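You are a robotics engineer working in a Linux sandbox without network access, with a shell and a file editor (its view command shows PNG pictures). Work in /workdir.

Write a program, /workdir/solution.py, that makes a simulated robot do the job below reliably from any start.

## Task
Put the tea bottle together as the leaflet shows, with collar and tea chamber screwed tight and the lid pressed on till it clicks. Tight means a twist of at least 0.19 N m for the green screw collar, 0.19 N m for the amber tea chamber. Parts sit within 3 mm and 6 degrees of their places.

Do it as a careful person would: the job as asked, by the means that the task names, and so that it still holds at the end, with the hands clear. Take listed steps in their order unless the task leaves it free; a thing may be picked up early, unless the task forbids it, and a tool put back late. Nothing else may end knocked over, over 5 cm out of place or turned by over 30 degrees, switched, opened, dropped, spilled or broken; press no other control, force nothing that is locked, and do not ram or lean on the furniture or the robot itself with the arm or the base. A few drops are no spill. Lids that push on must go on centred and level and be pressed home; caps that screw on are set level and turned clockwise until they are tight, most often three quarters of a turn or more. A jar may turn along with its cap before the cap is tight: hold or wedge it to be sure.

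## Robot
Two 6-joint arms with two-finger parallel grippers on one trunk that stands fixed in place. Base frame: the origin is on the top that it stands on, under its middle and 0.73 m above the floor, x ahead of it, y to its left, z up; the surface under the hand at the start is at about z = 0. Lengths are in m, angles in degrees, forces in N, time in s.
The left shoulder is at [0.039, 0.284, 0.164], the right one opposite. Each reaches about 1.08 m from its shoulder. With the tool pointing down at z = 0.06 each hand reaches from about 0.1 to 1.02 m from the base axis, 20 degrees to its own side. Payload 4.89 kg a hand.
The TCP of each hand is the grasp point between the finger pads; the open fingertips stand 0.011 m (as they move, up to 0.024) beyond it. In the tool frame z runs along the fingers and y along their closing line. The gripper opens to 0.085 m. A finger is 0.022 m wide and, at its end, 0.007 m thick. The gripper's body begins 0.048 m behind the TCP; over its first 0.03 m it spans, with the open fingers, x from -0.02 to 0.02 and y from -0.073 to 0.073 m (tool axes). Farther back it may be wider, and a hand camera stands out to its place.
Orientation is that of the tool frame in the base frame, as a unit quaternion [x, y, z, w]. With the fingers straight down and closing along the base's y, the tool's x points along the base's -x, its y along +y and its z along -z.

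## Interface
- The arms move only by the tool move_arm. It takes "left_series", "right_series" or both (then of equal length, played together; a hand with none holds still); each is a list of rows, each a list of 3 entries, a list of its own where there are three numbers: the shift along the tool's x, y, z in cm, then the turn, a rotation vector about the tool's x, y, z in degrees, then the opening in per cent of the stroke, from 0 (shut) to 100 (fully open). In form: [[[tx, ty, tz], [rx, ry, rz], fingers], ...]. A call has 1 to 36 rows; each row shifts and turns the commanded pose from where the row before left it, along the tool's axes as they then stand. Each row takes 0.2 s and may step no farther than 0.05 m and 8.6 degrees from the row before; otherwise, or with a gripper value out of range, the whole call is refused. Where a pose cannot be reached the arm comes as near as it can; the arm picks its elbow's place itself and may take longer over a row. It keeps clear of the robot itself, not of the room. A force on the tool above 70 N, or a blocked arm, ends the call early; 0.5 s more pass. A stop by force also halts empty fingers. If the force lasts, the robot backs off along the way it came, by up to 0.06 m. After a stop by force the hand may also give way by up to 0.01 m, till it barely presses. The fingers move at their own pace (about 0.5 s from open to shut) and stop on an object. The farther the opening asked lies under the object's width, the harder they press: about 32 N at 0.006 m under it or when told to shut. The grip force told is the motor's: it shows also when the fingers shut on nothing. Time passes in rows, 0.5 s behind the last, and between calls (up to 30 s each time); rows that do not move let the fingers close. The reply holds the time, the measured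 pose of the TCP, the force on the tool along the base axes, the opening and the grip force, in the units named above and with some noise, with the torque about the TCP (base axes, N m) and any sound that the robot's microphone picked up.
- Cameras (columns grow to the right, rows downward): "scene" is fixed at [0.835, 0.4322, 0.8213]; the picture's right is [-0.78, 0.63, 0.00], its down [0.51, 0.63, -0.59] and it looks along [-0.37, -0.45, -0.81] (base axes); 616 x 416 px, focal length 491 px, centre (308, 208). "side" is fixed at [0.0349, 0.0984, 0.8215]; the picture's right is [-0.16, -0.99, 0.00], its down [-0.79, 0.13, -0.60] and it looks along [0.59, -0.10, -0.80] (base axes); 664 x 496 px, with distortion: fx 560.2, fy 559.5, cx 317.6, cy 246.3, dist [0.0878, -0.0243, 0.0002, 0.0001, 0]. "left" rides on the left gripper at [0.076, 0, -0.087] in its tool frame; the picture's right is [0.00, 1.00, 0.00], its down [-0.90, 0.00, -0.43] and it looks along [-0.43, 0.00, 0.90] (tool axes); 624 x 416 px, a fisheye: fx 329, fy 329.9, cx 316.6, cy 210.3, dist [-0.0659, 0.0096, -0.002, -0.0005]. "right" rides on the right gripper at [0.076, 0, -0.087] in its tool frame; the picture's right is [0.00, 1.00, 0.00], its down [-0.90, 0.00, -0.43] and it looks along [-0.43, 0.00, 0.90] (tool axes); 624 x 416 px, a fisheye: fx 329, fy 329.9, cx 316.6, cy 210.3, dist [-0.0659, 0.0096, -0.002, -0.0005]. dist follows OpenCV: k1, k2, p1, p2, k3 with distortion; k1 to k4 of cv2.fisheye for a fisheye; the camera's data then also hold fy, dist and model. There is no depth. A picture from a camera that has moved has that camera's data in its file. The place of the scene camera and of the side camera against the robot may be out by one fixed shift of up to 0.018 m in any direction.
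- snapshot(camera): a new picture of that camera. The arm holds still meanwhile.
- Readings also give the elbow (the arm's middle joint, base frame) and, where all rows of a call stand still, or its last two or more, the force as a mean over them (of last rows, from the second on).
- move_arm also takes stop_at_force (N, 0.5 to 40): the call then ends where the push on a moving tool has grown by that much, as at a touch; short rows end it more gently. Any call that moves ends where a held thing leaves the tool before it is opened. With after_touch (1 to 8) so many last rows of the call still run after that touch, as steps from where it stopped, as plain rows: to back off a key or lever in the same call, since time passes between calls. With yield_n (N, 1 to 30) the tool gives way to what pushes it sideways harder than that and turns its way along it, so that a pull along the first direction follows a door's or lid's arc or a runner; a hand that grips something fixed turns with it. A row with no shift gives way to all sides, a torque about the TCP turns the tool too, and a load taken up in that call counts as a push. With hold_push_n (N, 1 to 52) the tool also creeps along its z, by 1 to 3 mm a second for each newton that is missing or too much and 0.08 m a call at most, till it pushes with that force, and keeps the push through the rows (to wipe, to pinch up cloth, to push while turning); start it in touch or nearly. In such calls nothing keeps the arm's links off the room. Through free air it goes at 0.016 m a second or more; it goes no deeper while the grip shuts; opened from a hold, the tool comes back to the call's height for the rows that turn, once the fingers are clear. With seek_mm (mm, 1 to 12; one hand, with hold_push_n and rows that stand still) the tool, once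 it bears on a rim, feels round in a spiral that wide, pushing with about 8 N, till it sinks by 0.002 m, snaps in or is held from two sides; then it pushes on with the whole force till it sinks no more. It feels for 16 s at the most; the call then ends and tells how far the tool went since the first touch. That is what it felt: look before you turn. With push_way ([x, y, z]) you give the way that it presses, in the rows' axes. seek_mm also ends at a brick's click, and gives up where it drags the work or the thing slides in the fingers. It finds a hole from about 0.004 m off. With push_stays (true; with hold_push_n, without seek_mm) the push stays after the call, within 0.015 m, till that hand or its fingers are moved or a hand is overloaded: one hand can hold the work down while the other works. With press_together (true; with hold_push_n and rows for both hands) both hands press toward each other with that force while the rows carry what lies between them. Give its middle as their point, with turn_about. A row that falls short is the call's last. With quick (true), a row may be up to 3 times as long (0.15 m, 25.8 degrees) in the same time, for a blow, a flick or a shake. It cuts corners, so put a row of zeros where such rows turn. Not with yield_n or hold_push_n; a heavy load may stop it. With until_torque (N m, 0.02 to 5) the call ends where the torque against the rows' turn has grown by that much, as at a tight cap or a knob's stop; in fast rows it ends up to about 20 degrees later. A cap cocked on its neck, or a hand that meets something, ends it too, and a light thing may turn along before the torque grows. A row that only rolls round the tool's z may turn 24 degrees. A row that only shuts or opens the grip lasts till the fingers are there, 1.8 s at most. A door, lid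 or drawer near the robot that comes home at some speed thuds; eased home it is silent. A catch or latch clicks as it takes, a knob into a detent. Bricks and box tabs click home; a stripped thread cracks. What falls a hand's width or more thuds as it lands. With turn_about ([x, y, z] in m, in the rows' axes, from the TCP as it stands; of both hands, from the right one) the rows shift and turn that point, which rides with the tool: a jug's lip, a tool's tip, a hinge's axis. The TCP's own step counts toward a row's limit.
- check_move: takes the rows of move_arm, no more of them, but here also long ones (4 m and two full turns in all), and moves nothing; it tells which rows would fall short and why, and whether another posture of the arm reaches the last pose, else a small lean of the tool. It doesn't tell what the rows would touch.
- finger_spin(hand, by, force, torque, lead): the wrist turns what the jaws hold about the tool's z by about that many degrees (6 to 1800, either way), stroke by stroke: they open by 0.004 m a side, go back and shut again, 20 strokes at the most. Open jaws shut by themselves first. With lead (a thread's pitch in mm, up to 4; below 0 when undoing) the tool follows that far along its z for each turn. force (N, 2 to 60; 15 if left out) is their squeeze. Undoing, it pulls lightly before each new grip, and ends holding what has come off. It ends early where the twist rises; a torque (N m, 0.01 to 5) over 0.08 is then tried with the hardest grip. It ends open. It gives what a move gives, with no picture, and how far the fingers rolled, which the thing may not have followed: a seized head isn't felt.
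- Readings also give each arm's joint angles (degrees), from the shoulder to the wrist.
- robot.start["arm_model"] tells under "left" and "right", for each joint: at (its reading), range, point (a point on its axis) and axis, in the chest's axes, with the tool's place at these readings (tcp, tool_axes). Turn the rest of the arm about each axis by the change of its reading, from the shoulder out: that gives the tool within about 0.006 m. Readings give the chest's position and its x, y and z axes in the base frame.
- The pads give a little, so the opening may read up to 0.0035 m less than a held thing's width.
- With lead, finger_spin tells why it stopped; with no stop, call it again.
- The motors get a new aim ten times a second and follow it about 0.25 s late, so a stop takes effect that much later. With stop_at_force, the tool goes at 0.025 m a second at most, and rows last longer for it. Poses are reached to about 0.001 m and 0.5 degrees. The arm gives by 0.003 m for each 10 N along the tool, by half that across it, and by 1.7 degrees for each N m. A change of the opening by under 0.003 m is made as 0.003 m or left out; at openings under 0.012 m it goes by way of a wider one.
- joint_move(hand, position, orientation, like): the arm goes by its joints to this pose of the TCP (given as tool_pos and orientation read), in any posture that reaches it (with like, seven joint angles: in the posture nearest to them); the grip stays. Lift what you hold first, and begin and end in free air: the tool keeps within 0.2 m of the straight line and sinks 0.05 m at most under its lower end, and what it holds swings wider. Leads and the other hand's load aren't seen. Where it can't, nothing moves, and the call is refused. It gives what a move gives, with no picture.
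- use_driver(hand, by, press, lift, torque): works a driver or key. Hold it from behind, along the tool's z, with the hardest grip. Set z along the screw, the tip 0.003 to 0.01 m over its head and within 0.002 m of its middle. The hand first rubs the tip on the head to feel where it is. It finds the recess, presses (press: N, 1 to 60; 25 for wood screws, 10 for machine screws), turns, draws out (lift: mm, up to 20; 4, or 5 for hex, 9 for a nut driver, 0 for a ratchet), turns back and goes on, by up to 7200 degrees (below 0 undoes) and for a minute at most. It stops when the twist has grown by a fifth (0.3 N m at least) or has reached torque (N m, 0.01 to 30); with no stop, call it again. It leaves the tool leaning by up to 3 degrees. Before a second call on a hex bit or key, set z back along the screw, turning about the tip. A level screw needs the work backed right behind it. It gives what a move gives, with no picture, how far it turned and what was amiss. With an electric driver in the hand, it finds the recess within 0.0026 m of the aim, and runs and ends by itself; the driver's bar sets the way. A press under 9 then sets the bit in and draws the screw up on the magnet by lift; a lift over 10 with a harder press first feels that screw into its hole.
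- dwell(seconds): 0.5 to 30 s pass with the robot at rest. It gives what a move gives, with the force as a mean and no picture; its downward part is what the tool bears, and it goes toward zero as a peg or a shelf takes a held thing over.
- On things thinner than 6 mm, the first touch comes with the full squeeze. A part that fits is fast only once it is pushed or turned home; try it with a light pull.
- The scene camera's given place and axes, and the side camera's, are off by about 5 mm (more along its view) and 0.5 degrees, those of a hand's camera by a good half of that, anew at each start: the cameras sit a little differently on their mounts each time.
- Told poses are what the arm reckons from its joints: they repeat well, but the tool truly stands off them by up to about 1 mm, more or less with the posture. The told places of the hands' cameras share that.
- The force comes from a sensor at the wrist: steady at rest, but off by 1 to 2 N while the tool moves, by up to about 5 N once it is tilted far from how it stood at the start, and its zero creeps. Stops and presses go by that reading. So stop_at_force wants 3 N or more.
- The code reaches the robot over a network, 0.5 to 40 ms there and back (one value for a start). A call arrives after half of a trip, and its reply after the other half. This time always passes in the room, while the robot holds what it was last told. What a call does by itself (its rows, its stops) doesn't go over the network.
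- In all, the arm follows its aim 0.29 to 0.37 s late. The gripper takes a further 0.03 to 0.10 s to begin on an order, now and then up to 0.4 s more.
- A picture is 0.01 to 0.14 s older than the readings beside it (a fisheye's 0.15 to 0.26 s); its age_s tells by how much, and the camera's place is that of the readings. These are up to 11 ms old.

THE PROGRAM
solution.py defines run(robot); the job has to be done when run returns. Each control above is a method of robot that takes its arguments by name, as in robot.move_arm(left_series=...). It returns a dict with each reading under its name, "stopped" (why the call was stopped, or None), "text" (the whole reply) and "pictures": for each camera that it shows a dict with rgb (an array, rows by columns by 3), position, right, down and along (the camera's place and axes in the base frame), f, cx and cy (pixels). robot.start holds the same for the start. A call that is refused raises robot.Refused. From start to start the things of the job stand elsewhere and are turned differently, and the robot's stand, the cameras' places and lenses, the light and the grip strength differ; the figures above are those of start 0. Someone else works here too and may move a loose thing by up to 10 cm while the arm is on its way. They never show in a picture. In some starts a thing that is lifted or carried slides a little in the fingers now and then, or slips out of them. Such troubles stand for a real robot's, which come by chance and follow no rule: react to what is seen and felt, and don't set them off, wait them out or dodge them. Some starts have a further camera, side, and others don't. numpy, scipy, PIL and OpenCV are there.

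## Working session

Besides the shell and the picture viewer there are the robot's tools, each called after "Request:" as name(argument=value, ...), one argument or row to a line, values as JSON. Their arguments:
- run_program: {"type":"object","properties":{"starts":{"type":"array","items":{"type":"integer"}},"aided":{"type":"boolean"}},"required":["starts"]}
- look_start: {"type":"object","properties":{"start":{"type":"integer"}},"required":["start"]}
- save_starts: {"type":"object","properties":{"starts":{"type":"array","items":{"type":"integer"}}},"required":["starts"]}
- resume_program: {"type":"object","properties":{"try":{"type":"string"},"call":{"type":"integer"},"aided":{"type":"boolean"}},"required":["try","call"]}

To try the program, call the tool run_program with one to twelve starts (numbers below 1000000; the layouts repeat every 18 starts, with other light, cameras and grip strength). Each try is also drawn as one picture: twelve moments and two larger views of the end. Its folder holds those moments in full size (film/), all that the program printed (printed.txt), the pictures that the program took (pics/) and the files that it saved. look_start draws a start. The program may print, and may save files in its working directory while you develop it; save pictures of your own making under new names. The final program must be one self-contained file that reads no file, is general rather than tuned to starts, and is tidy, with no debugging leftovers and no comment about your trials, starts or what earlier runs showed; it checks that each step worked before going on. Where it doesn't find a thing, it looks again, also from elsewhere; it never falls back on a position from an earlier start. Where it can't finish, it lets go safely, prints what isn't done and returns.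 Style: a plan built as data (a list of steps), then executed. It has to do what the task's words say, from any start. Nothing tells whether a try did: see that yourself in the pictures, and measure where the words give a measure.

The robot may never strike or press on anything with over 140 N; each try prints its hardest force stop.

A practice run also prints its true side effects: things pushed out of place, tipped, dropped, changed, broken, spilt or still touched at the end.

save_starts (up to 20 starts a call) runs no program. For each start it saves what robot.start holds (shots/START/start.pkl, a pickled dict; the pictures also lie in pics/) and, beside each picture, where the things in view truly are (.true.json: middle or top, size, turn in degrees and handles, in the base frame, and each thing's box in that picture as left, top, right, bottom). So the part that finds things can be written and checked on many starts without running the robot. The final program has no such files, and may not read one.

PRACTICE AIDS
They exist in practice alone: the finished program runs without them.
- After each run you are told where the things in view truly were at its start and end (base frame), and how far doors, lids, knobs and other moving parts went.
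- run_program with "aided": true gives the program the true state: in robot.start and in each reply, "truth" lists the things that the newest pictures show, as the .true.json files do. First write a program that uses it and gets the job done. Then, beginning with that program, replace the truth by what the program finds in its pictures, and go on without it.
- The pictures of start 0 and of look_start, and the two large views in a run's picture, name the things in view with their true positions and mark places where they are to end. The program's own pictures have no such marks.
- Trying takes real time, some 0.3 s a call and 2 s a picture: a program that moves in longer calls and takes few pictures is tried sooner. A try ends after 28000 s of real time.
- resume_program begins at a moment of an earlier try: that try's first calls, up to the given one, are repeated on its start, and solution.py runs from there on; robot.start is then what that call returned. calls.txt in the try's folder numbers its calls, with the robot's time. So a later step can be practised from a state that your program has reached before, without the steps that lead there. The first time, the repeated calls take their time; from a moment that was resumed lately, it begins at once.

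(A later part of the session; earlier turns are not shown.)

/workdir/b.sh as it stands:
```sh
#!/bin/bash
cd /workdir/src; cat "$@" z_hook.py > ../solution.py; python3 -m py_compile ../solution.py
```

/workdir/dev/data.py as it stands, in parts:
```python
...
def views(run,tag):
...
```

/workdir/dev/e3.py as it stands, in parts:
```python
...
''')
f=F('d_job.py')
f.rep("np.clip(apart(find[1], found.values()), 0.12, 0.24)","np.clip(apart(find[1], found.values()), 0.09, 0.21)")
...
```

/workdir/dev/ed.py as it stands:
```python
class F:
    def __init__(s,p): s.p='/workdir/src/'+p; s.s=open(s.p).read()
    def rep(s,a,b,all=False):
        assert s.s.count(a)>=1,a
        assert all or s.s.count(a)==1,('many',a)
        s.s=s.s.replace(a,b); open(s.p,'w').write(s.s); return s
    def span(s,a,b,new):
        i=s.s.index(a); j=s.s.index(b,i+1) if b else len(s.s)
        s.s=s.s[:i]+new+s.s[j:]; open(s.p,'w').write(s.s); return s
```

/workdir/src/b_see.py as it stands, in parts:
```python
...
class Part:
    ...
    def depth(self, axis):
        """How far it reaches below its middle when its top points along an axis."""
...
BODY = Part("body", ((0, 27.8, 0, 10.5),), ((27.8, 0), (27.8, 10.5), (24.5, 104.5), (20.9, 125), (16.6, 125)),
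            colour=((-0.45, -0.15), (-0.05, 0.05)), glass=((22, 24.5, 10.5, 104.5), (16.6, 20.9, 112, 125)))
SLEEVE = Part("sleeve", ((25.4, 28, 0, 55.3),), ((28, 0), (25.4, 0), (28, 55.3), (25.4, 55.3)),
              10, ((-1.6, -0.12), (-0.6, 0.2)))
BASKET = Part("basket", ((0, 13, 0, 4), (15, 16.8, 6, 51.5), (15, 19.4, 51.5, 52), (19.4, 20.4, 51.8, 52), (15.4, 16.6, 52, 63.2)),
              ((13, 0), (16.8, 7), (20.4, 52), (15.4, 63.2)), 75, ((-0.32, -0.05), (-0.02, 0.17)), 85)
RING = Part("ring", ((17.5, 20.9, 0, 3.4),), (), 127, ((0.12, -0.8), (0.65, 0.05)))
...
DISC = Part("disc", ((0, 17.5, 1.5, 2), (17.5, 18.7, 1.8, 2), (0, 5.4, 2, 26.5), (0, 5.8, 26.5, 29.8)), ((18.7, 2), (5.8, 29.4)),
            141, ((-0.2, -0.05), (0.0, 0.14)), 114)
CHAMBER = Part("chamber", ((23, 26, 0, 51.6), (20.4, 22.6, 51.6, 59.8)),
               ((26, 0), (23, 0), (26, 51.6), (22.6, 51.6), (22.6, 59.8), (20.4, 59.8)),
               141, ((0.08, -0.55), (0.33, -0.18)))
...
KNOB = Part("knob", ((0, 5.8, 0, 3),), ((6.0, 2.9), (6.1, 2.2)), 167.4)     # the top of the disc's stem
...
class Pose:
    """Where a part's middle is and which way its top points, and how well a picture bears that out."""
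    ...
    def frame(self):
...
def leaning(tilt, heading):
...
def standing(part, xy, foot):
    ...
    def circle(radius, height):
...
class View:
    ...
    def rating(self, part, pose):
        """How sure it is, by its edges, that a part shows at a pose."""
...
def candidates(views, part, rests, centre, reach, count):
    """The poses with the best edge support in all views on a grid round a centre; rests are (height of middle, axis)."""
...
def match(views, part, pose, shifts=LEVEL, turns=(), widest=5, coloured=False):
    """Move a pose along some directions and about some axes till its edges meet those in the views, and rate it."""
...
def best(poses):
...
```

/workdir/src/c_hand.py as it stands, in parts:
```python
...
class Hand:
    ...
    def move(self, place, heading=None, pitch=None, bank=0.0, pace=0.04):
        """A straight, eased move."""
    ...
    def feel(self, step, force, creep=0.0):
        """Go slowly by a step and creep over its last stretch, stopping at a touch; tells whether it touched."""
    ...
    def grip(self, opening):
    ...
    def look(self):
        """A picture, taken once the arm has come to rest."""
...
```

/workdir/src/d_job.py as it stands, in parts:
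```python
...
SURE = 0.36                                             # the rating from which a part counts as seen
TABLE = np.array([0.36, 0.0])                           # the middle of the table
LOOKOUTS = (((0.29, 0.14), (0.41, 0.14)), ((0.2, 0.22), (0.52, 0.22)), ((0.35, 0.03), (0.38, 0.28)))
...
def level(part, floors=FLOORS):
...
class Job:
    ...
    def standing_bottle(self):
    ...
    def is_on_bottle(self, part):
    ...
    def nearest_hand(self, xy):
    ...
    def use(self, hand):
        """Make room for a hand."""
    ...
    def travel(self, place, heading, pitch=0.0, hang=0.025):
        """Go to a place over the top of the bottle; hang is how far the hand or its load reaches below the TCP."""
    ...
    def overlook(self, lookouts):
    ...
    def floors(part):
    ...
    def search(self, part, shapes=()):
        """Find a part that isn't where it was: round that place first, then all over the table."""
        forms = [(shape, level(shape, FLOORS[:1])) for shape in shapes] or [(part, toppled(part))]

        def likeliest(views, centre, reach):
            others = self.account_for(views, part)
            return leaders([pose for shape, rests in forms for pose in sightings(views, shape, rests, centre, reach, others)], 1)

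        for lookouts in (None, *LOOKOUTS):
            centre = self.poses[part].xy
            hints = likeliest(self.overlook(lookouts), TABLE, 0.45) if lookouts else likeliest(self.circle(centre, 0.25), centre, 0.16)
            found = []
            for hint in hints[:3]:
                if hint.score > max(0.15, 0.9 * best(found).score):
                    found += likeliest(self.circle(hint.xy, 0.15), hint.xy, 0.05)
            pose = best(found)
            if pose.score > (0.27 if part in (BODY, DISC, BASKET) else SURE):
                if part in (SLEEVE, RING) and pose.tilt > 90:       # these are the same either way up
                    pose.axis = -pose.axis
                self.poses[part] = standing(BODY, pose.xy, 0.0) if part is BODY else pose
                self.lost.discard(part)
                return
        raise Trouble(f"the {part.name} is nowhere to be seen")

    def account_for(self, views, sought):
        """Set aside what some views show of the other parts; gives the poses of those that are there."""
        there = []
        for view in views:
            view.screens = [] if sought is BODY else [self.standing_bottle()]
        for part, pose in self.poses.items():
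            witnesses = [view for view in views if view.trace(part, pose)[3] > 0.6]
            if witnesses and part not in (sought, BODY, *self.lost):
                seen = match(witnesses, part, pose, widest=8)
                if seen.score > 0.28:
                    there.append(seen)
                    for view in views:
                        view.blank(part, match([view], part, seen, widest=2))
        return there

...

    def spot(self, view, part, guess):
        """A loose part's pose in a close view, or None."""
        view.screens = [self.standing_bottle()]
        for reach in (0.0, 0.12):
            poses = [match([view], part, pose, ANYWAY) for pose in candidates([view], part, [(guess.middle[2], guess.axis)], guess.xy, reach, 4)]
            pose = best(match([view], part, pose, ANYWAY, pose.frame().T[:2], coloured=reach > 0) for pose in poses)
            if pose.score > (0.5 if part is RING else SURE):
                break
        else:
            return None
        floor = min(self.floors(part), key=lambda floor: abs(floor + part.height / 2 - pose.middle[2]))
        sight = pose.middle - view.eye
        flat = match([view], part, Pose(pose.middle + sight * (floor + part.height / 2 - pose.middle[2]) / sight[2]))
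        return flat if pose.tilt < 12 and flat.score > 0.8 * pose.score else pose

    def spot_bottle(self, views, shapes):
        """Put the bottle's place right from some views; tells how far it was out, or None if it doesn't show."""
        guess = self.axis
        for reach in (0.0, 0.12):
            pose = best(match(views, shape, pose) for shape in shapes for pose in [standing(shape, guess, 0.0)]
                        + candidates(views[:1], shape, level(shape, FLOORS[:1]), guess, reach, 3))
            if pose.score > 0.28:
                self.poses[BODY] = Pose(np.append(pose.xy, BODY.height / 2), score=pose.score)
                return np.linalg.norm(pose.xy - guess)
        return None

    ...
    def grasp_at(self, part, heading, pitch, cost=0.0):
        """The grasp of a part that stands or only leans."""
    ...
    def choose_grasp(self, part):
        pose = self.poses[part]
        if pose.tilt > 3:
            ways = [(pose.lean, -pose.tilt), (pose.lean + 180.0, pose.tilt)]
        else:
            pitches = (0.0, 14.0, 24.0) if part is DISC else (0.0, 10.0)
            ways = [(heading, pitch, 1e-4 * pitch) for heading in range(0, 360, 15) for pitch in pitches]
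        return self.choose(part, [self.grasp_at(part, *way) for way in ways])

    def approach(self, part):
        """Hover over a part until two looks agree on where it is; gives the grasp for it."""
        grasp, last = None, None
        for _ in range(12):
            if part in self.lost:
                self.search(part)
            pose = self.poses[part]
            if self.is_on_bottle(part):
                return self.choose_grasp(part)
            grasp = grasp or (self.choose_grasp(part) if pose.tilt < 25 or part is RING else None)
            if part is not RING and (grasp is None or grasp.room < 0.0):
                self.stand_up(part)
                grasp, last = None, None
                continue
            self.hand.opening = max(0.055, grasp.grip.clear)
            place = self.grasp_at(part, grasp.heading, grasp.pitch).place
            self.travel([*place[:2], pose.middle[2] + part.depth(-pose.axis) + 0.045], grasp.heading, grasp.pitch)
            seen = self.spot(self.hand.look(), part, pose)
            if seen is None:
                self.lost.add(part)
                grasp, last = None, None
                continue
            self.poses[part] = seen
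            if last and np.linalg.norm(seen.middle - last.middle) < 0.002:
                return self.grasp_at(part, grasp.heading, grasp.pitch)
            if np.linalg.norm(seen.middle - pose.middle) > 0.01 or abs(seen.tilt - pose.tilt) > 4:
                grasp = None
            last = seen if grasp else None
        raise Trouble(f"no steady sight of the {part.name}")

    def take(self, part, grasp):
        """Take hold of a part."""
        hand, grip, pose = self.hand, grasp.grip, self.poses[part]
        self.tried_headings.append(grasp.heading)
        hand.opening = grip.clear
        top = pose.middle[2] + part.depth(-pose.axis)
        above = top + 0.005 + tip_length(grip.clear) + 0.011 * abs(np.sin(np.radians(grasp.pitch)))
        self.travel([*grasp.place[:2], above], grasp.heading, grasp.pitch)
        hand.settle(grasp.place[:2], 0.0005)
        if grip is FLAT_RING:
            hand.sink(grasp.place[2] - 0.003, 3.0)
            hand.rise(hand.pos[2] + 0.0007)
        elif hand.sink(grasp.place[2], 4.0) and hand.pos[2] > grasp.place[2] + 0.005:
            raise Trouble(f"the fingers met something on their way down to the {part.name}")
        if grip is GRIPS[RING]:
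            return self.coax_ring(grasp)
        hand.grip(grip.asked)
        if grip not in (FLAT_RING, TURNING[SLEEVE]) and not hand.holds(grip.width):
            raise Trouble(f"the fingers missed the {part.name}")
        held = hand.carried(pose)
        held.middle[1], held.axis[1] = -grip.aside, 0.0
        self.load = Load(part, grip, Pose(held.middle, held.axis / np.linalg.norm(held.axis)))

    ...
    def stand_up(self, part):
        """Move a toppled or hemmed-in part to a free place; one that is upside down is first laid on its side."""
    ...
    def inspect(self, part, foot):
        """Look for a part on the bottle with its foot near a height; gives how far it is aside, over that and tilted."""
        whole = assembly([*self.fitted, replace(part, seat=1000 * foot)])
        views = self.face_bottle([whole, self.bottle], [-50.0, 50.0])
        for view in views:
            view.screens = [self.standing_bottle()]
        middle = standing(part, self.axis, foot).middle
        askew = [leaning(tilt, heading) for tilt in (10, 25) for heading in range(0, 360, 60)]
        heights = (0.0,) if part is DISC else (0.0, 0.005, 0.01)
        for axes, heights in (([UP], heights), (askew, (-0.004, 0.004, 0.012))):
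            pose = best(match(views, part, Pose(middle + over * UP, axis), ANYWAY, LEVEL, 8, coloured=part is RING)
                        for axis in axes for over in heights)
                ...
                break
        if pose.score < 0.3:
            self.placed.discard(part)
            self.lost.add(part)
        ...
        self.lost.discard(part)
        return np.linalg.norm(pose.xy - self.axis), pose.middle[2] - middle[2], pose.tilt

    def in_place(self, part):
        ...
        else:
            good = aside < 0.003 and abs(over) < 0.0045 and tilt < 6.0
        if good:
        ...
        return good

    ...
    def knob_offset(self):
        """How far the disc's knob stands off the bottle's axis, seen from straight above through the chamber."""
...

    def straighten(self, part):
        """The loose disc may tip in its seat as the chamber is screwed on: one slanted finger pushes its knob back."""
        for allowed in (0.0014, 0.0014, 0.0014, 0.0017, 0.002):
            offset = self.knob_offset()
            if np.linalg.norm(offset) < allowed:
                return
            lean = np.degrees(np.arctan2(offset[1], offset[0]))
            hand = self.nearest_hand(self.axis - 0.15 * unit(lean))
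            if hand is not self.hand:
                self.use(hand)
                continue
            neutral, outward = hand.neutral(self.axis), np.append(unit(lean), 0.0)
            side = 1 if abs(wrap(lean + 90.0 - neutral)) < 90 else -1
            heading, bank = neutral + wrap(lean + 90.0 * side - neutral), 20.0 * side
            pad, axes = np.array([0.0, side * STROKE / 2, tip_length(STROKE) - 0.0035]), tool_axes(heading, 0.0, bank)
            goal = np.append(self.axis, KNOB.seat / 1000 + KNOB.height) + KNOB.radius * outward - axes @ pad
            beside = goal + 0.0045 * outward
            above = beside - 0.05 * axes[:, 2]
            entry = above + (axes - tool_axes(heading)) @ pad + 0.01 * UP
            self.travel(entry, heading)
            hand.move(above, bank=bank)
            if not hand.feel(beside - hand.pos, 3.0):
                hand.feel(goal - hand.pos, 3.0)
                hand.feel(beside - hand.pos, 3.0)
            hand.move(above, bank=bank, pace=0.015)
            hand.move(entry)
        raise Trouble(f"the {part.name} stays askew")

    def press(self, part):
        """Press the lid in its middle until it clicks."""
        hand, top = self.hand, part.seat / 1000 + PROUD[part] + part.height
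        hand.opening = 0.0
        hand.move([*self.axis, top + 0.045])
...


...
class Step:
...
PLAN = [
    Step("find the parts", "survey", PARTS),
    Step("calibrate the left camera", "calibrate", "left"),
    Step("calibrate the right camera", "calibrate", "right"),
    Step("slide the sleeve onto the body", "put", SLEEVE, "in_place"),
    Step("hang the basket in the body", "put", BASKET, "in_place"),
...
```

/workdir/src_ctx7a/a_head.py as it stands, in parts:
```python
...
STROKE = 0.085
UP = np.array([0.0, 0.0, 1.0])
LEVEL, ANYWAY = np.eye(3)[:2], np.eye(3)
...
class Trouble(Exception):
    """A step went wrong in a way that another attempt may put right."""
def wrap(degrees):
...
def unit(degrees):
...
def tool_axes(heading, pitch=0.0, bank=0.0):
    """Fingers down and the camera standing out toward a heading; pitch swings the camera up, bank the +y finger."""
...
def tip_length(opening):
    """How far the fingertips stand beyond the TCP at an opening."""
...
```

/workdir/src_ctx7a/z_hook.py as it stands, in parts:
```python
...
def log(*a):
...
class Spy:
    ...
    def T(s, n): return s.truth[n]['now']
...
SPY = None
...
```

```bash
cd /workdir/dev; cat > e4.py <<'EOF'
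from ed import F
f=F('d_job.py')
f.span('        for lookouts in (None, *LOOKOUTS):\n            centre','    def account_for(','''        found, enough = [], 0.33 if part in (BODY, BASKET, DISC) else 0.42
        for lookouts in (None, *LOOKOUTS):
            centre, reach = (TABLE, 0.45) if lookouts else (self.poses[part].xy, 0.16)
            for hint in likeliest(self.overlook(lookouts) if lookouts else self.circle(centre, 0.25), centre, reach)[:3]:
                if hint.score > max(0.15, 0.9 * best(found).score):
                    found += likeliest(self.circle(hint.xy, 0.15), hint.xy, 0.05)
            pose = best(found)
            if pose.score > enough:
                if part in (SLEEVE, RING) and pose.tilt > 90:       # these are the same either way up
                    pose.axis = -pose.axis
                self.poses[part] = standing(BODY, pose.xy, 0.0) if part is BODY else pose
                self.lost.discard(part)
                return
            enough -= 0.012
        raise Trouble(f"the {part.name} is nowhere to be seen")

''')
f.span('    def spot(','    def spot_bottle(','''    def spot(self, views, part, guess):
        """A loose part's pose in the last of some views, or None; its score tells how well the others bear it out."""
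        for view in views:
            view.screens = [self.standing_bottle()]
        close = views[-1:]
        for reach in (0.0, 0.12):
            poses = [match(close, part, pose, ANYWAY)
                     for pose in candidates(close, part, [(guess.middle[2], guess.axis)], guess.xy, reach, 4)]
            pose = best(match(close, part, pose, ANYWAY, pose.frame().T[:2], coloured=reach > 0) for pose in poses)
            if pose.score > (0.5 if part is RING else SURE):
                break
        else:
            return None
        sight = pose.middle - close[0].eye
        places = [pose.middle + sight * (height - pose.middle[2]) / sight[2] for height, _ in level(part, self.floors(part))]
        flat = best(match(views, part, Pose(place)) for place in places)
        free = best(match(views, part, Pose(place, pose.axis), ANYWAY, pose.frame().T[:2]) for place in [pose.middle, *places])
        both = flat if free.tilt < 12 and flat.score > 0.85 * free.score else free
        both.score = min(view.rating(part, both) for view in views)
        return both if both.score > 0.27 else replace(pose, score=0.0)

''')
f.rep("ways = [(pose.lean, -pose.tilt), (pose.lean + 180.0, pose.tilt)]","ways = [(pose.lean, -min(pose.tilt, 30.0)), (pose.lean + 180.0, min(pose.tilt, 30.0))]")
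f.span('    def approach(','    def take(','''    def approach(self, part):
        """Come down over a part until two looks agree on where it is; gives the grasp for it."""
        for _ in range(10):
            if part in self.lost:
                self.search(part)
            pose = self.poses[part]
            if self.is_on_bottle(part):
                return self.choose_grasp(part)
            grasp = self.choose_grasp(part) if pose.tilt < 25 or part is RING else None
            if part is not RING and (grasp is None or grasp.room < 0.0):
                self.stand_up(part)
                continue
            self.hand.opening, views = max(0.055, grasp.grip.clear), []
            for over in (0.13, 0.045):
                self.travel([*grasp.place[:2], pose.middle[2] + part.depth(-pose.axis) + over], grasp.heading, grasp.pitch)
                views.append(self.hand.look())
            seen = self.spot(views, part, pose)
            if seen is None:
                self.lost.add(part)
                continue
            self.poses[part] = seen
            if seen.score and np.linalg.norm(seen.middle - pose.middle) < 0.01 and np.linalg.norm(seen.axis - pose.axis) < 0.1:
                return self.grasp_at(part, grasp.heading, grasp.pitch)
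        raise Trouble(f"no steady sight of the {part.name}")

''')
f.span('        middle = standing(part, self.axis, foot).middle\n','        if pose.score < 0.3:\n            self.placed','''
        def fit(axis, over):
            middle = np.append(self.axis, foot + over) + axis * part.height / 2
            return match(views, part, Pose(middle, axis), ANYWAY, LEVEL, 8, coloured=part is RING)

        pose = best(fit(UP, over) for over in ((0.0,) if part is DISC else (0.0, 0.005, 0.01)))
        if pose.score < (0.4 if part is RING else 0.33) or pose.tilt > 10:
            tilts = (10, 25, 40, 55) if part is DISC else (10, 25)
            pose = best([pose] + [fit(leaning(tilt, heading), over)
                                  for tilt, heading, over in product(tilts, range(0, 360, 40), (-0.004, 0.004, 0.012))])
''')
f.rep("return np.linalg.norm(pose.xy - self.axis), pose.middle[2] - middle[2], pose.tilt","return np.linalg.norm(pose.xy - self.axis), pose.middle[2] - foot - part.height / 2, pose.tilt")
f.rep("good = aside < 0.003 and abs(over) < 0.0045 and tilt < 6.0","good = aside < 0.003 and abs(over) < 0.0045 and tilt < (10.0 if part is DISC else 6.0)")
f.span('    def straighten(','    def press(','''    def straighten(self, part):
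        """The loose disc may have tipped in its seat. With one slanted finger in the chamber behind the knob and the
        other outside against the wall, the hand closes to the width at which the knob stands in the middle."""
        extra = 0.0
        for allowed in (0.001, 0.001, 0.0012, 0.0014, 0.0016, 0.002):
            offset = self.knob_offset()
            if np.linalg.norm(offset) < allowed:
                return
            lean = np.degrees(np.arctan2(offset[1], offset[0]))
            hand = self.nearest_hand(self.axis - 0.15 * unit(lean))
            if hand is not self.hand:
                self.use(hand)
                continue
            neutral, outward = hand.neutral(self.axis), np.append(unit(lean), 0.0)
            side = 1 if abs(wrap(lean + 90.0 - neutral)) < 90 else -1
            heading, bank = neutral + wrap(lean + 90.0 * side - neutral), 20.0 * side
            width = (KNOB.radius + CHAMBER.radius + 0.0012) / np.cos(np.radians(bank)) - extra
            pad, axes = np.array([0.0, side * width / 2, tip_length(width) - 0.0035]), tool_axes(heading, 0.0, bank)
            goal = np.append(self.axis, KNOB.seat / 1000 + KNOB.height) + KNOB.radius * outward - axes @ pad
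            above = goal - 0.06 * axes[:, 2]
            entry = above + (axes - tool_axes(heading)) @ pad + 0.02 * UP
            hand.opening = width + 0.01
            self.travel(entry, heading)
            hand.move(above, bank=bank)
            if not hand.feel(goal - hand.pos, 3.0):
                hand.grip(width)
                hand.grip(width + 0.01)
            hand.move(above, bank=bank, pace=0.015)
            hand.move(entry)
        raise Trouble(f"the {part.name} stays askew")

''')
EOF
python3 e4.py; cat > ../src/x11.py <<'EOF'

def clamp_test(self, part):
    rng = np.random.default_rng(1)
    for k in range(4):
        self.straighten(part); log('RESULT straight', SPY.T('disc')['tilt'])
        # tip the disc again by an over-push in a random direction
        hand = self.hand; lean = rng.uniform(0, 360); hand = self.use(self.nearest_hand(self.axis - 0.15 * unit(lean))); self.knob_offset()
        neutral, outward = hand.neutral(self.axis), np.append(unit(lean), 0.0)
        side = 1 if abs(wrap(lean + 90.0 - neutral)) < 90 else -1
        heading, bank = neutral + wrap(lean + 90.0 * side - neutral), 20.0 * side
        width = (KNOB.radius + CHAMBER.radius + 0.0012) / np.cos(np.radians(bank))
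        pad, axes = np.array([0.0, side * width / 2, tip_length(width) - 0.0035]), tool_axes(heading, 0.0, bank)
        goal = np.append(self.axis, KNOB.seat / 1000 + KNOB.height) + KNOB.radius * outward - axes @ pad
        above = goal - 0.06 * axes[:, 2]; entry = above + (axes - tool_axes(heading)) @ pad + 0.02 * UP
        hand.opening = width + 0.01; self.travel(entry, heading); hand.move(above, bank=bank)
        if not hand.feel(goal - hand.pos, 3.0):
            hand.grip(width - 0.003); hand.grip(width + 0.01)
        hand.move(above, bank=bank, pace=0.015); hand.move(entry); log('RESULT tipped', SPY.T('disc')['tilt'])
Job.clamp_test = clamp_test
PLAN.insert(12, Step("clamp test", "clamp_test", DISC))
EOF
cd ..; ./b.sh a_head.py b_see.py c_hand.py d_job.py x11.py
```

```text
(no output)
```

Request:
run_program(
  starts=[400,404,401,403],
  aided=true,
)

```text
start 400: the program ran to its end; ended at 956 s after 681 calls; force stops 0; side effects: none; picture: runs/038_start400/film.png
truly, at the start (base frame, m): tea bottle body middle [0.44, -0.064, 0.063], turned 115.0 degrees; teal grip sleeve middle [0.423, -0.289, 0.034], turned 91.0 degrees; steel strainer basket middle [0.421, -0.213, 0.038], turned 91.0 degrees; orange seal ring middle [0.521, -0.211, 0.021], turned 91.0 degrees; steel sieve disc middle [0.495, 0.188, 0.022], turned 94.0 degrees; green screw collar middle [0.5, 0.112, 0.028], turned 94.0 degrees; amber tea chamber middle [0.4, 0.106, 0.037], turned 94.0 degrees; tea bottle lid middle [0.395, 0.182, 0.015], turned 94.0 degrees; grey tea bottle tray middle [0.472, -0.25, 0.012], turned 91.0 degrees; cream tea bottle tray middle [0.448, 0.147, 0.007], turned 94.0 degrees; tea bottle leaflet middle [0.176, -0.099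, 0.133], turned 96.0 degrees
truly, at the end (base frame, m): tea bottle body middle [0.451, -0.068, 0.063], turned 68.0 degrees; teal grip sleeve middle [0.451, -0.068, 0.038], turned 10.0 degrees; steel strainer basket middle [0.451, -0.068, 0.107], turned 56.0 degrees; orange seal ring middle [0.452, -0.069, 0.129], turned 56.0 degrees; steel sieve disc middle [0.45, -0.068, 0.156], turned 45.0 degrees; green screw collar middle [0.451, -0.068, 0.134], turned -30.0 degrees; amber tea chamber middle [0.451, -0.068, 0.171], turned 57.0 degrees; tea bottle lid middle [0.451, -0.068, 0.201], turned 85.0 degrees; grey tea bottle tray middle [0.472, -0.25, 0.012], turned 91.0 degrees; cream tea bottle tray middle [0.448, 0.147, 0.007], turned 94.0 degrees; tea bottle leaflet middle [0.176, -0.099, 0.133], turned 96.0 degrees
the bottle is put together

start 404: the program ran to its end; ended at 854 s after 607 calls; force stops 0; side effects: none; picture: runs/038_start404/film.png
truly, at the start (base frame, m): tea bottle body middle [0.2, -0.014, 0.063], turned -128.0 degrees; teal grip sleeve middle [0.226, 0.235, 0.034], turned -92.0 degrees; steel strainer basket middle [0.223, 0.159, 0.038], turned -92.0 degrees; orange seal ring middle [0.124, 0.163, 0.021], turned -92.0 degrees; steel sieve disc middle [0.14, -0.227, 0.022], turned -92.0 degrees; green screw collar middle [0.143, -0.151, 0.028], turned -92.0 degrees; amber tea chamber middle [0.242, -0.155, 0.037], turned -92.0 degrees; tea bottle lid middle [0.24, -0.231, 0.015], turned -92.0 degrees; tea bottle leaflet middle [0.484, 0.014, 0.133], turned -71.0 degrees
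truly, at the end (base frame, m): tea bottle body middle [0.198, -0.015, 0.063], turned -142.0 degrees; teal grip sleeve middle [0.197, -0.014, 0.038], turned -149.0 degrees; steel strainer basket middle [0.197, -0.015, 0.106], turned -132.0 degrees; orange seal ring middle [0.197, -0.015, 0.129], turned -116.0 degrees; steel sieve disc middle [0.198, -0.014, 0.155], turned -79.0 degrees; green screw collar middle [0.198, -0.015, 0.134], turned -141.0 degrees; amber tea chamber middle [0.198, -0.015, 0.171], turned -79.0 degrees; tea bottle lid middle [0.198, -0.015, 0.201], turned -54.0 degrees; tea bottle leaflet middle [0.484, 0.014, 0.133], turned -71.0 degrees; yellow t-shirt middle [0.383, 0.535, 0.011], its own corners (two of the hem, then the upper outer ends) [[0.493, 0.563, 0.013], [0.492, 0.487, 0.008], [0.413, 0.469, 0.009], [0.413, 0.598, 0.011]], the middle of its top edge [0.495, 0.54, 0.009], 28% lying open
the bottle is put together

start 401: the program ran to its end; ended at 817 s after 565 calls; force stops 0; side effects: none; picture: runs/038_start401/film.png
truly, at the start (base frame, m): tea bottle body middle [0.485, -0.036, 0.063], turned 84.0 degrees; teal grip sleeve middle [0.456, -0.275, 0.034], turned 81.0 degrees; steel strainer basket middle [0.468, -0.2, 0.038], turned 81.0 degrees; orange seal ring middle [0.567, -0.216, 0.021], turned 81.0 degrees; steel sieve disc middle [0.556, 0.187, 0.022], turned 103.0 degrees; green screw collar middle [0.573, 0.113, 0.028], turned 103.0 degrees; amber tea chamber middle [0.475, 0.091, 0.037], turned 103.0 degrees; tea bottle lid middle [0.459, 0.165, 0.015], turned 103.0 degrees; grey tea bottle tray middle [0.511, -0.245, 0.012], turned 81.0 degrees; cream tea bottle tray middle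 [0.516, 0.139, 0.007], turned 103.0 degrees
truly, at the end (base frame, m): tea bottle body middle [0.498, -0.036, 0.063], turned 44.0 degrees; teal grip sleeve middle [0.499, -0.036, 0.038], turned 25.0 degrees; steel strainer basket middle [0.498, -0.036, 0.106], turned 54.0 degrees; orange seal ring middle [0.499, -0.035, 0.129], turned 52.0 degrees; steel sieve disc middle [0.498, -0.036, 0.156], turned 73.0 degrees; green screw collar middle [0.498, -0.036, 0.134], turned -53.0 degrees; amber tea chamber middle [0.498, -0.036, 0.171], turned 86.0 degrees; tea bottle lid middle [0.498, -0.036, 0.201], turned 83.0 degrees; grey tea bottle tray middle [0.511, -0.245, 0.012], turned 81.0 degrees; tea bottle leaflet middle [0.244, -0.148, 0.133], turned 100.0 degrees; cream tea bottle tray middle [0.516, 0.139, 0.007], turned 103.0 degrees
the bottle is put together

start 403: the program ran to its end; ended at 1492 s after 993 calls; force stops 0; side effects: none; picture: runs/038_start403/film.png
truly, at the start (base frame, m): tea bottle body middle [0.184, 0.04, 0.063], turned -54.0 degrees; teal grip sleeve middle [0.238, 0.235, 0.034], turned -94.0 degrees; steel strainer basket middle [0.233, 0.159, 0.038], turned -94.0 degrees; orange seal ring middle [0.133, 0.166, 0.021], turned -94.0 degrees; steel sieve disc middle [0.143, -0.234, 0.022], turned -91.0 degrees; green screw collar middle [0.145, -0.158, 0.028], turned -91.0 degrees; amber tea chamber middle [0.245, -0.16, 0.037], turned -91.0 degrees; tea bottle lid middle [0.243, -0.236, 0.015], turned -91.0 degrees; tea bottle leaflet middle [0.478, -0.06, 0.133], turned -105.0 degrees
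truly, at the end (base frame, m): tea bottle body middle [0.18, 0.041, 0.063], turned -69.0 degrees; teal grip sleeve middle [0.18, 0.041, 0.038], turned -147.0 degrees; steel strainer basket middle [0.18, 0.042, 0.107], turned -129.0 degrees; orange seal ring middle [0.18, 0.041, 0.129], turned -110.0 degrees; steel sieve disc middle [0.179, 0.042, 0.156], turned -66.0 degrees; green screw collar middle [0.18, 0.041, 0.134], turned -105.0 degrees; amber tea chamber middle [0.18, 0.041, 0.171], turned -63.0 degrees; tea bottle lid middle [0.243, -0.236, 0.015], turned -91.0 degrees; tea bottle leaflet middle [0.478, -0.06, 0.133], turned -105.0 degrees; yellow t-shirt middle [0.383, 0.535, 0.011], its own corners (two of the hem, then the upper outer ends) [[0.493, 0.563, 0.013], [0.492, 0.487, 0.008], [0.413, 0.469, 0.009], [0.413, 0.598, 0.011]], the middle of its top edge [0.495, 0.54, 0.009], 28% lying open
clamp test: the disc stays askew
clamp test: the disc stays askew
clamp test: the disc stays askew
clamp test: the disc stays askew
clamp test: the disc stays askew
clamp test: the disc stays askew
not done: clamp test; see that the disc is still level; set the lid on the chamber; press the lid home
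```

```bash
cd /workdir; for r in runs/038*; do echo $r; grep -h 'RESULT\|PRINT\|Error\|knob_off' $r/log.txt | sed 's/ *> knob_offset */k/; s/RESULT//; s/ true /:/' | tr '\n' ' '; echo; grep '> spot [a-z]* ' $r/log.txt | sed 's/ *> spot//; s/\[[^]]*\] tilt//; s/  */ /g; s/ttilt 0//' | tr '\n' ';'; echo; done; python3 dev/fin.py '038*' | cut -c1-70
```

```text
runs/038_start400
k0.2:0  straight 0 k0.3:0  tipped 0 k0.1:0  straight 0 k0.3:0  tipped 2 k0.5:2  straight 2 k0.5:2  tipped 4 k1.4:4 k1.4:4 k1.4:4 k0.9:3  straight 3 k1.0:3  tipped 8 k3.3:8 k3.1:8 k2.1:6 k1.4:4 k1.4:4 PRINT the bottle is put together 
 sleeve 0.0 sc 0.58 ERR [-2.4 0.2 0.6] ; basket 0.0 sc 0.56 ERR [-1.7 0.1 0.6] ; ring 0.0 sc 0.64 ERR [-1.7 -0. 0.3] ; collar 0.8 sc 0.00 ERR [ 1.3 -1. 0.6] ; collar 0.0 sc 0.57 ERR [ 1.3 -0.7 0. ] ; disc 0.0 sc 0.51 ERR [ 1.2 -0.3 -0.1] ; chamber 0.0 sc 0.55 ERR [ 1.4 -1.2 -0.1] ; lid 0.0 sc 0.65 ERR [ 1.6 -1. -0. ] ;
runs/038_start401
k0.1:1  straight 1 k0.2:1  tipped 1 k0.2:1  straight 1 k0.2:1  tipped 1 k0.1:1  straight 1 k0.2:1  tipped 0 k0.2:0  straight 0 k0.1:0  tipped 1 k0.2:1 PRINT the bottle is put together 
 sleeve 0.0 sc 0.62 ERR [-1.1 0.8 0.6] ; basket 0.0 sc 0.58 ERR [-1. 0.8 0.6] ; ring 0.0 sc 0.68 ERR [-1.2 0.8 0.3] ; collar 0.6 sc 0.00 ERR [ 0.6 -0.9 0.5] ; collar 0.0 sc 0.53 ERR [ 0.9 -0.7 0. ] ; disc 0.0 sc 0.49 ERR [ 0.8 -1.3 -0.1] ; chamber 0.0 sc 0.50 ERR [ 1.1 -1.4 -0.1] ; lid 0.0 sc 0.62 ERR [ 0.5 -1.1 -0. ] ;
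runs/038_start403
k0.4:2  straight 2 k0.4:2  tipped 7 k2.9:7 k2.6:7 k0.3:2  straight 2 k0.3:2  tipped 8 k3.0:8 k2.9:8 k2.6:7 k2.7:7 k2.8:8 k3.0:8 PRINT clamp test: the disc stays askew k3.1:8 k3.0:8 k3.3:9 k3.2:9 k2.9:8 k3.1:8 PRINT clamp test: the disc stays askew k3.0:8 k3.3:9 k3.2:9 k3.1:8 k3.1:8 k3.2:9 PRINT clamp test: the disc stays askew k3.2:9 k3.0:8 k3.2:9 k2.5:7 k2.4:7 k2.4:7 PRINT clamp test: the disc stays askew k2.6:7 k2.9:8 k3.0:8 k2.8:8 k3.0:8 k3.1:9 PRINT clamp test: the disc stays askew k3.1:8 k3.2:9 k3.3:9 k3.2:9 k3.2:9 k3.2:9 PRINT clamp test: the disc stays askew PRINT not done: clamp test; see that the disc is still level; set the lid on the chamber; press the lid home 
 sleeve 0.0 sc 0.55 ERR [ 1.2 -0.6 0.6] ; basket 0.0 sc 0.52 ERR [ 0.7 -0.7 0.6] ; ring 0.0 sc 0.52 ERR [ 1.1 -0.6 0.3] ; collar 0.0 sc 0.56 ERR [-1.8 -0.1 0. ] ; disc 0.0 sc 0.53 ERR [-1.1 0.1 -0.1] ; chamber 0.0 sc 0.52 ERR [-1.6 -0. -0.1] ;
runs/038_start404
k0.5:2  straight 2 k0.5:2  tipped 3 k0.5:3  straight 3 k0.8:3  tipped 2 k0.6:2  straight 2 k0.5:2  tipped 1 k0.3:1  straight 1 k0.3:1  tipped 2 k0.4:2 PRINT the bottle is put together 
 sleeve 0.0 sc 0.51 ERR [ 1.2 -1. 0.6] ; basket 0.0 sc 0.56 ERR [ 0.9 -0.8 0.6] ; ring 0.0 sc 0.63 ERR [ 0.2 -1.1 0.3] ; collar 0.0 sc 0.50 ERR [-1.7 -0.6 0. ] ; disc 0.0 sc 0.45 ERR [-1.3 -0.4 -0.1] ; chamber 0.4 sc 0.00 ERR [-1.4 -0.5 -0.4] ; chamber 0.0 sc 0.42 ERR [-1.4 -0.5 -0.1] ; lid 0.0 sc 0.59 ERR [-1.1 -0.1 -0. ] ;
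038_start400 {'dis': 5} T ['-0.03', '-0.03'] [True, True] knob ['0.2 t
038_start401 {'dis': 1} T ['-0.03', '-0.02'] [True, True] knob ['0.1 t
038_start403 {'dis': 9} T ['-0.05', '-0.08'] [True, True] knob ['0.4 t
038_start404 {'dis': 2} T ['-0.04', '-0.05'] [True, True] knob ['0.5 t
```

```bash
cd /workdir; awk '/RESULT tipped 8/{f=1} f{print}' runs/038_start403/log.txt | grep -v 'snap\|~ ring\|~ collar\|~ basket\|~ sleeve\|~ body' | cut -c1-120 | sed -n 1,62p
```

```text
RESULT tipped 8
===== straighten disc
#525 t750 L n10 | 222.7 -15.1 266.4 h127 l0.2 F[0.1,0.2,-0.7] T0.00 c85.0 w85.2 g0.1 
#526 t751 L n1 | 222.8 -14.1 241.1 h128 l0.1 F[0.2,0.4,-1.1] T0.01 c85.0 w85.2 g0.0 
     > knob_offset  3.0 true 8
#529 t754 L n5 | 222.3 -13.6 330.2 h128 l0.3 F[0.2,0.1,-1.1] T0.00 c85.0 w85.2 g0.1 
#530 t757 L n12 | 470.2 290.2 351.2 h181 l0.4 F[-0.2,0.0,-0.8] T0.01 c85.0 w85.2 g0.1 
#531 t761 R n14 | 217.0 103.1 347.6 h239 l0.1 F[-0.1,-0.9,0.3] T0.00 c85.0 w85.2 g0.0 
#532 t762 R n5 | 216.0 100.2 240.9 h239 l0.3 F[0.2,-0.7,0.9] T0.02 c85.0 w85.2 g0.0 
     > knob_offset  2.9 true 8
#535 t765 R n1 | 215.6 100.0 266.9 h239 l0.3 F[0.0,-0.1,-0.2] T-0.01 c45.1 w45.2 g0.1 
#536 t767 R n8 | 186.5 10.9 266.7 h196 l0.3 F[0.7,0.1,0.4] T0.00 c45.1 w45.2 g0.0 
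#537 t768 R n1 | 186.7 11.1 266.7 h196 l0.4 F[-0.2,0.3,0.4] T0.00 c45.1 w45.2 g0.0 
#538 t770 R n5 | 188.2 5.2 240.4 h196 l20.2 F[-0.5,-0.9,1.1] T-0.06 c45.1 w45.2 g0.1 
#539 t773 R n13 saf=3.0| 183.2 25.1 183.0 h196 l20.2 F[-1.0,-0.7,1.9] T-0.08 c45.1 w45.2 g0.0 
#540 t775 R n3 | 183.3 25.1 183.4 h196 l20.3 F[-0.5,-0.1,3.0] T-0.06 c35.1 w35.6 g0.9 
#541 t776 R n3 | 183.2 24.9 183.1 h196 l20.3 F[-0.8,-1.0,0.8] T-0.08 c45.1 w45.6 g0.0 
#542 t778 R n7 | 187.8 5.0 239.6 h196 l19.9 F[-1.0,-0.6,0.7] T-0.09 c45.1 w45.6 g0.0 
#543 t780 R n5 | 187.0 11.3 266.6 h196 l0.3 F[-0.4,-0.2,0.1] T-0.01 c45.1 w45.6 g0.1 
#544 t782 R n8 | 213.4 101.4 266.9 h239 l0.1 F[-0.2,-0.8,0.5] T-0.01 c85.0 w85.2 g0.0 
#545 t783 R n1 | 213.6 102.0 240.5 h239 l0.1 F[0.1,-0.3,0.8] T0.00 c85.0 w85.2 g0.1 
     > knob_offset  2.6 true 7
#548 t786 R n1 | 214.3 101.6 267.1 h239 l0.1 F[-0.2,-0.3,-0.2] T0.00 c45.1 w45.2 g0.0 
#549 t788 R n9 | 183.5 10.5 266.9 h189 l0.1 F[-0.4,0.7,0.2] T-0.01 c45.1 w45.2 g0.1 
#550 t789 R n1 | 183.5 10.7 266.9 h189 l0.2 F[0.0,0.5,-0.2] T0.00 c45.1 w45.2 g0.1 
#551 t791 R n5 | 183.0 4.1 240.0 h189 l20.0 F[-1.3,-1.0,1.2] T-0.08 c45.1 w45.2 g0.0 
#552 t794 R n13 saf=3.0| 181.4 24.7 183.8 h189 l19.9 F[-0.5,-1.2,0.8] T-0.05 c45.1 w45.2 g0.0 
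#553 t795 R n3 | 181.4 24.8 184.2 h189 l20.0 F[-0.9,0.1,2.3] T-0.06 c35.1 w35.6 g0.8 
#554 t797 R n3 | 181.3 24.5 183.8 h189 l20.0 F[-0.6,-0.4,1.0] T-0.06 c45.1 w45.6 g0.0 
#555 t799 R n6 | 184.8 3.9 239.6 h189 l20.1 F[-0.7,-0.9,0.5] T-0.08 c45.1 w45.6 g0.1 
#556 t800 R n5 | 182.9 10.5 267.0 h189 l0.3 F[0.3,-0.1,0.2] T-0.02 c45.1 w45.6 g0.1 
#557 t803 R n9 | 214.1 102.4 266.9 h239 l0.3 F[0.1,-0.5,0.8] T0.00 c85.0 w85.2 g0.0 
#558 t804 R n1 | 214.1 102.4 240.5 h240 l0.3 F[0.0,-0.2,1.0] T0.01 c85.0 w85.2 g0.1 
     > knob_offset  2.7 true 7
#561 t806 R n1 | 213.7 102.0 267.0 h240 l0.2 F[0.1,0.0,-0.1] T-0.02 c45.1 w45.2 g0.1 
#562 t809 R n9 | 185.4 10.7 267.1 h193 l0.2 F[0.1,-0.1,0.3] T0.00 c45.1 w45.2 g0.2 
#563 t810 R n1 | 185.4 10.8 267.0 h193 l0.2 F[-0.3,0.2,0.5] T0.00 c45.1 w45.2 g0.1 
#564 t812 R n5 | 186.4 4.3 239.0 h193 l20.1 F[-0.5,-0.8,1.0] T-0.05 c45.1 w45.2 g0.1 
#565 t814 R n12 saf=3.0| 182.5 25.0 183.4 h193 l20.1 F[-0.5,-1.1,1.1] T-0.05 c45.1 w45.2 g0.0 
#566 t816 R n3 | 182.5 25.0 183.7 h193 l20.1 F[-0.9,0.3,2.5] T-0.06 c35.1 w35.6 g0.9 
#567 t818 R n3 | 182.5 24.9 182.7 h193 l20.1 F[-0.9,-0.9,1.3] T-0.07 c45.1 w45.6 g0.0 
#568 t820 R n7 | 186.5 4.2 239.4 h193 l20.1 F[-0.8,-1.2,0.4] T-0.09 c45.1 w45.6 g0.1 
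#569 t821 R n5 | 185.7 10.5 267.4 h194 l0.4 F[0.3,-0.2,-0.1] T-0.01 c45.1 w45.6 g0.1 
#570 t824 R n9 | 213.5 102.0 267.8 h239 l0.1 F[-0.2,-0.3,0.2] T0.00 c85.0 w85.2 g0.0 
#571 t825 R n1 | 213.5 102.4 240.5 h239 l0.0 F[-0.4,-0.3,0.6] T0.02 c85.0 w85.2 g0.1 
     > knob_offset  2.8 true 8
#574 t827 R n1 | 214.3 102.2 266.4 h239 l0.0 F[-0.1,0.2,-0.1] T-0.01 c45.1 w45.2 g0.1 
#575 t830 R n9 | 184.2 10.6 266.9 h192 l0.3 F[0.3,0.1,0.4] T-0.01 c45.1 w45.2 g0.0 
#576 t831 R n1 | 185.5 10.6 267.3 h192 l0.3 F[0.5,0.0,0.3] T0.00 c45.1 w45.2 g0.0 
#577 t832 R n5 | 185.7 4.9 239.6 h192 l20.0 F[-0.8,0.2,1.4] T-0.06 c45.1 w45.2 g0.1 
#578 t835 R n12 saf=3.0| 181.2 24.8 183.4 h192 l20.0 F[-0.6,-0.8,1.3] T-0.05 c45.1 w45.2 g0.0 
#579 t837 R n3 | 181.4 24.8 184.0 h192 l20.0 F[-1.2,0.3,3.1] T-0.08 c35.1 w35.6 g0.6 
#580 t838 R n3 | 181.3 24.8 183.0 h192 l20.0 F[-0.8,-1.1,0.7] T-0.07 c45.1 w45.6 g0.1 
#581 t840 R n7 | 186.1 4.5 240.2 h192 l20.0 F[-0.7,-0.6,0.9] T-0.09 c45.1 w45.6 g0.0 
#582 t842 R n5 | 184.8 11.1 266.9 h192 l0.1 F[0.3,0.2,0.4] T-0.02 c45.1 w45.6 g0.0 
#583 t844 R n9 | 213.9 102.2 266.6 h239 l0.2 F[0.2,0.2,0.4] T-0.01 c85.0 w85.2 g0.0 
#584 t845 R n1 | 214.1 102.1 240.6 h239 l0.5 F[0.0,0.0,0.7] T0.00 c85.0 w85.2 g0.1 
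     > knob_offset  3.0 true 8
#587 t848 R n1 | 214.2 102.2 266.5 h239 l0.2 F[0.1,0.4,0.2] T-0.02 c45.1 w45.2 g0.0 
#588 t850 R n9 | 184.9 10.7 267.0 h194 l0.0 F[-0.2,0.4,0.4] T0.00 c45.1 w45.2 g0.1 
#589 t851 R n1 | 186.1 10.7 266.7 h194 l0.0 F[-0.1,0.4,0.9] T0.00 c45.1 w45.2 g0.1 
#590 t853 R n5 | 187.6 5.4 240.1 h194 l20.4 F[-1.1,-0.4,1.6] T-0.07 c45.1 w45.2 g0.0 
```

```bash
cd /workdir/dev; cat ../rs.py; cat > e5.py <<'EOF'
from ed import F
f=F('d_job.py')
f.span('    def straighten(','    def press(','''    def straighten(self, part):
        """The loose disc may have tipped in its seat: one slanted finger pushes its knob back and a little upward."""
        for allowed in (0.001, 0.001, 0.0012, 0.0014, 0.0016, 0.002):
            offset = self.knob_offset()
            if np.linalg.norm(offset) < allowed:
                return
            lean = np.degrees(np.arctan2(offset[1], offset[0]))
            hand = self.nearest_hand(self.axis - 0.15 * unit(lean))
            if hand is not self.hand:
                self.use(hand)
                continue
            neutral, outward = hand.neutral(self.axis), np.append(unit(lean), 0.0)
            side = 1 if abs(wrap(lean + 90.0 - neutral)) < 90 else -1
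            heading, bank = neutral + wrap(lean + 90.0 * side - neutral), 20.0 * side
            pad, axes = np.array([0.0, side * STROKE / 2, tip_length(STROKE) - 0.0025]), tool_axes(heading, 0.0, bank)
            goal = np.append(self.axis, KNOB.seat / 1000 + KNOB.height) + (KNOB.radius - PUSH_OVER) * outward - axes @ pad
            beside = goal + (0.005 + PUSH_OVER) * outward - PUSH_RISE * UP
            above = beside - 0.05 * axes[:, 2]
            entry = above + (axes - tool_axes(heading)) @ pad + 0.01 * UP
            self.travel(entry, heading)
            hand.move(above, bank=bank)
            if not hand.feel(beside - hand.pos, 3.0):
                hand.feel(goal - hand.pos, 3.0)
                hand.feel(0.004 * outward, 3.0)
            hand.move(above, bank=bank, pace=0.015)
            hand.move(entry)
        raise Trouble(f"the {part.name} stays askew")

''')
EOF
python3 e5.py; cat > ../src/x11.py <<'EOF'

PUSH_OVER, PUSH_RISE = 0.0, 0.004
def clamp_test(self, part):
    global PUSH_OVER, PUSH_RISE
    rng = np.random.default_rng(1)
    for k in range(8):
        PUSH_OVER, PUSH_RISE = ((0.0, 0.004), (0.001, 0.004), (0.001, 0.006), (0.001, 0.002))[k % 4]; log('RESULT |', PUSH_OVER, PUSH_RISE)
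        with suppress(Trouble): self.straighten(part)
        hand = self.hand; lean = rng.uniform(0, 360); hand = self.use(self.nearest_hand(self.axis - 0.15 * unit(lean))); self.knob_offset()
        neutral, outward = hand.neutral(self.axis), np.append(unit(lean), 0.0)
        side = 1 if abs(wrap(lean + 90.0 - neutral)) < 90 else -1
        heading, bank = neutral + wrap(lean + 90.0 * side - neutral), 20.0 * side
        width = (KNOB.radius + CHAMBER.radius + 0.0012) / np.cos(np.radians(bank))
        pad, axes = np.array([0.0, side * width / 2, tip_length(width) - 0.0035]), tool_axes(heading, 0.0, bank)
        goal = np.append(self.axis, KNOB.seat / 1000 + KNOB.height) + KNOB.radius * outward - axes @ pad
        above = goal - 0.06 * axes[:, 2]; entry = above + (axes - tool_axes(heading)) @ pad + 0.02 * UP
        hand.opening = width + 0.01; self.travel(entry, heading); hand.move(above, bank=bank)
        if not hand.feel(goal - hand.pos, 3.0):
            hand.grip(width - 0.0045); hand.grip(width + 0.01)
        hand.move(above, bank=bank, pace=0.015); hand.move(entry); log('RESULT tipped')
Job.clamp_test = clamp_test
PLAN.insert(12, Step("clamp test", "clamp_test", DISC))
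EOF
cd ..; X=x11.py python3 rs.py 038_start403 "clamp test" 1 1
```

```text
# rs.py RUN title-part count: build a resuming solution
import sys,pickle,subprocess
subprocess.run('./b.sh a_head.py b_see.py c_hand.py d_job.py '+__import__('os').environ.get('X',''),shell=True,cwd='/workdir')
st=[s for s in pickle.load(open(f'/workdir/runs/{sys.argv[1]}/states.pkl','rb')) if sys.argv[2] in s['title']][int(sys.argv[4]) if len(sys.argv)>4 else 0]
st['count']=int(sys.argv[3]) if len(sys.argv)>3 else 99
s=open('/workdir/solution.py').read().replace('RESUME = None','RESUME = '+repr(st)); open('/workdir/solution.py','w').write(s); print(st['title'],'call',st['n'])
calls=[l.split() for l in open(f'/workdir/runs/{sys.argv[1]}/calls.txt')]
print('resume at',max(int(c[0]) for c in calls if c[0].isdigit() and int(c[0])<=st['n'] and c[-1] in('dwell','move_arm')))
clamp test call 596
resume at 596
```

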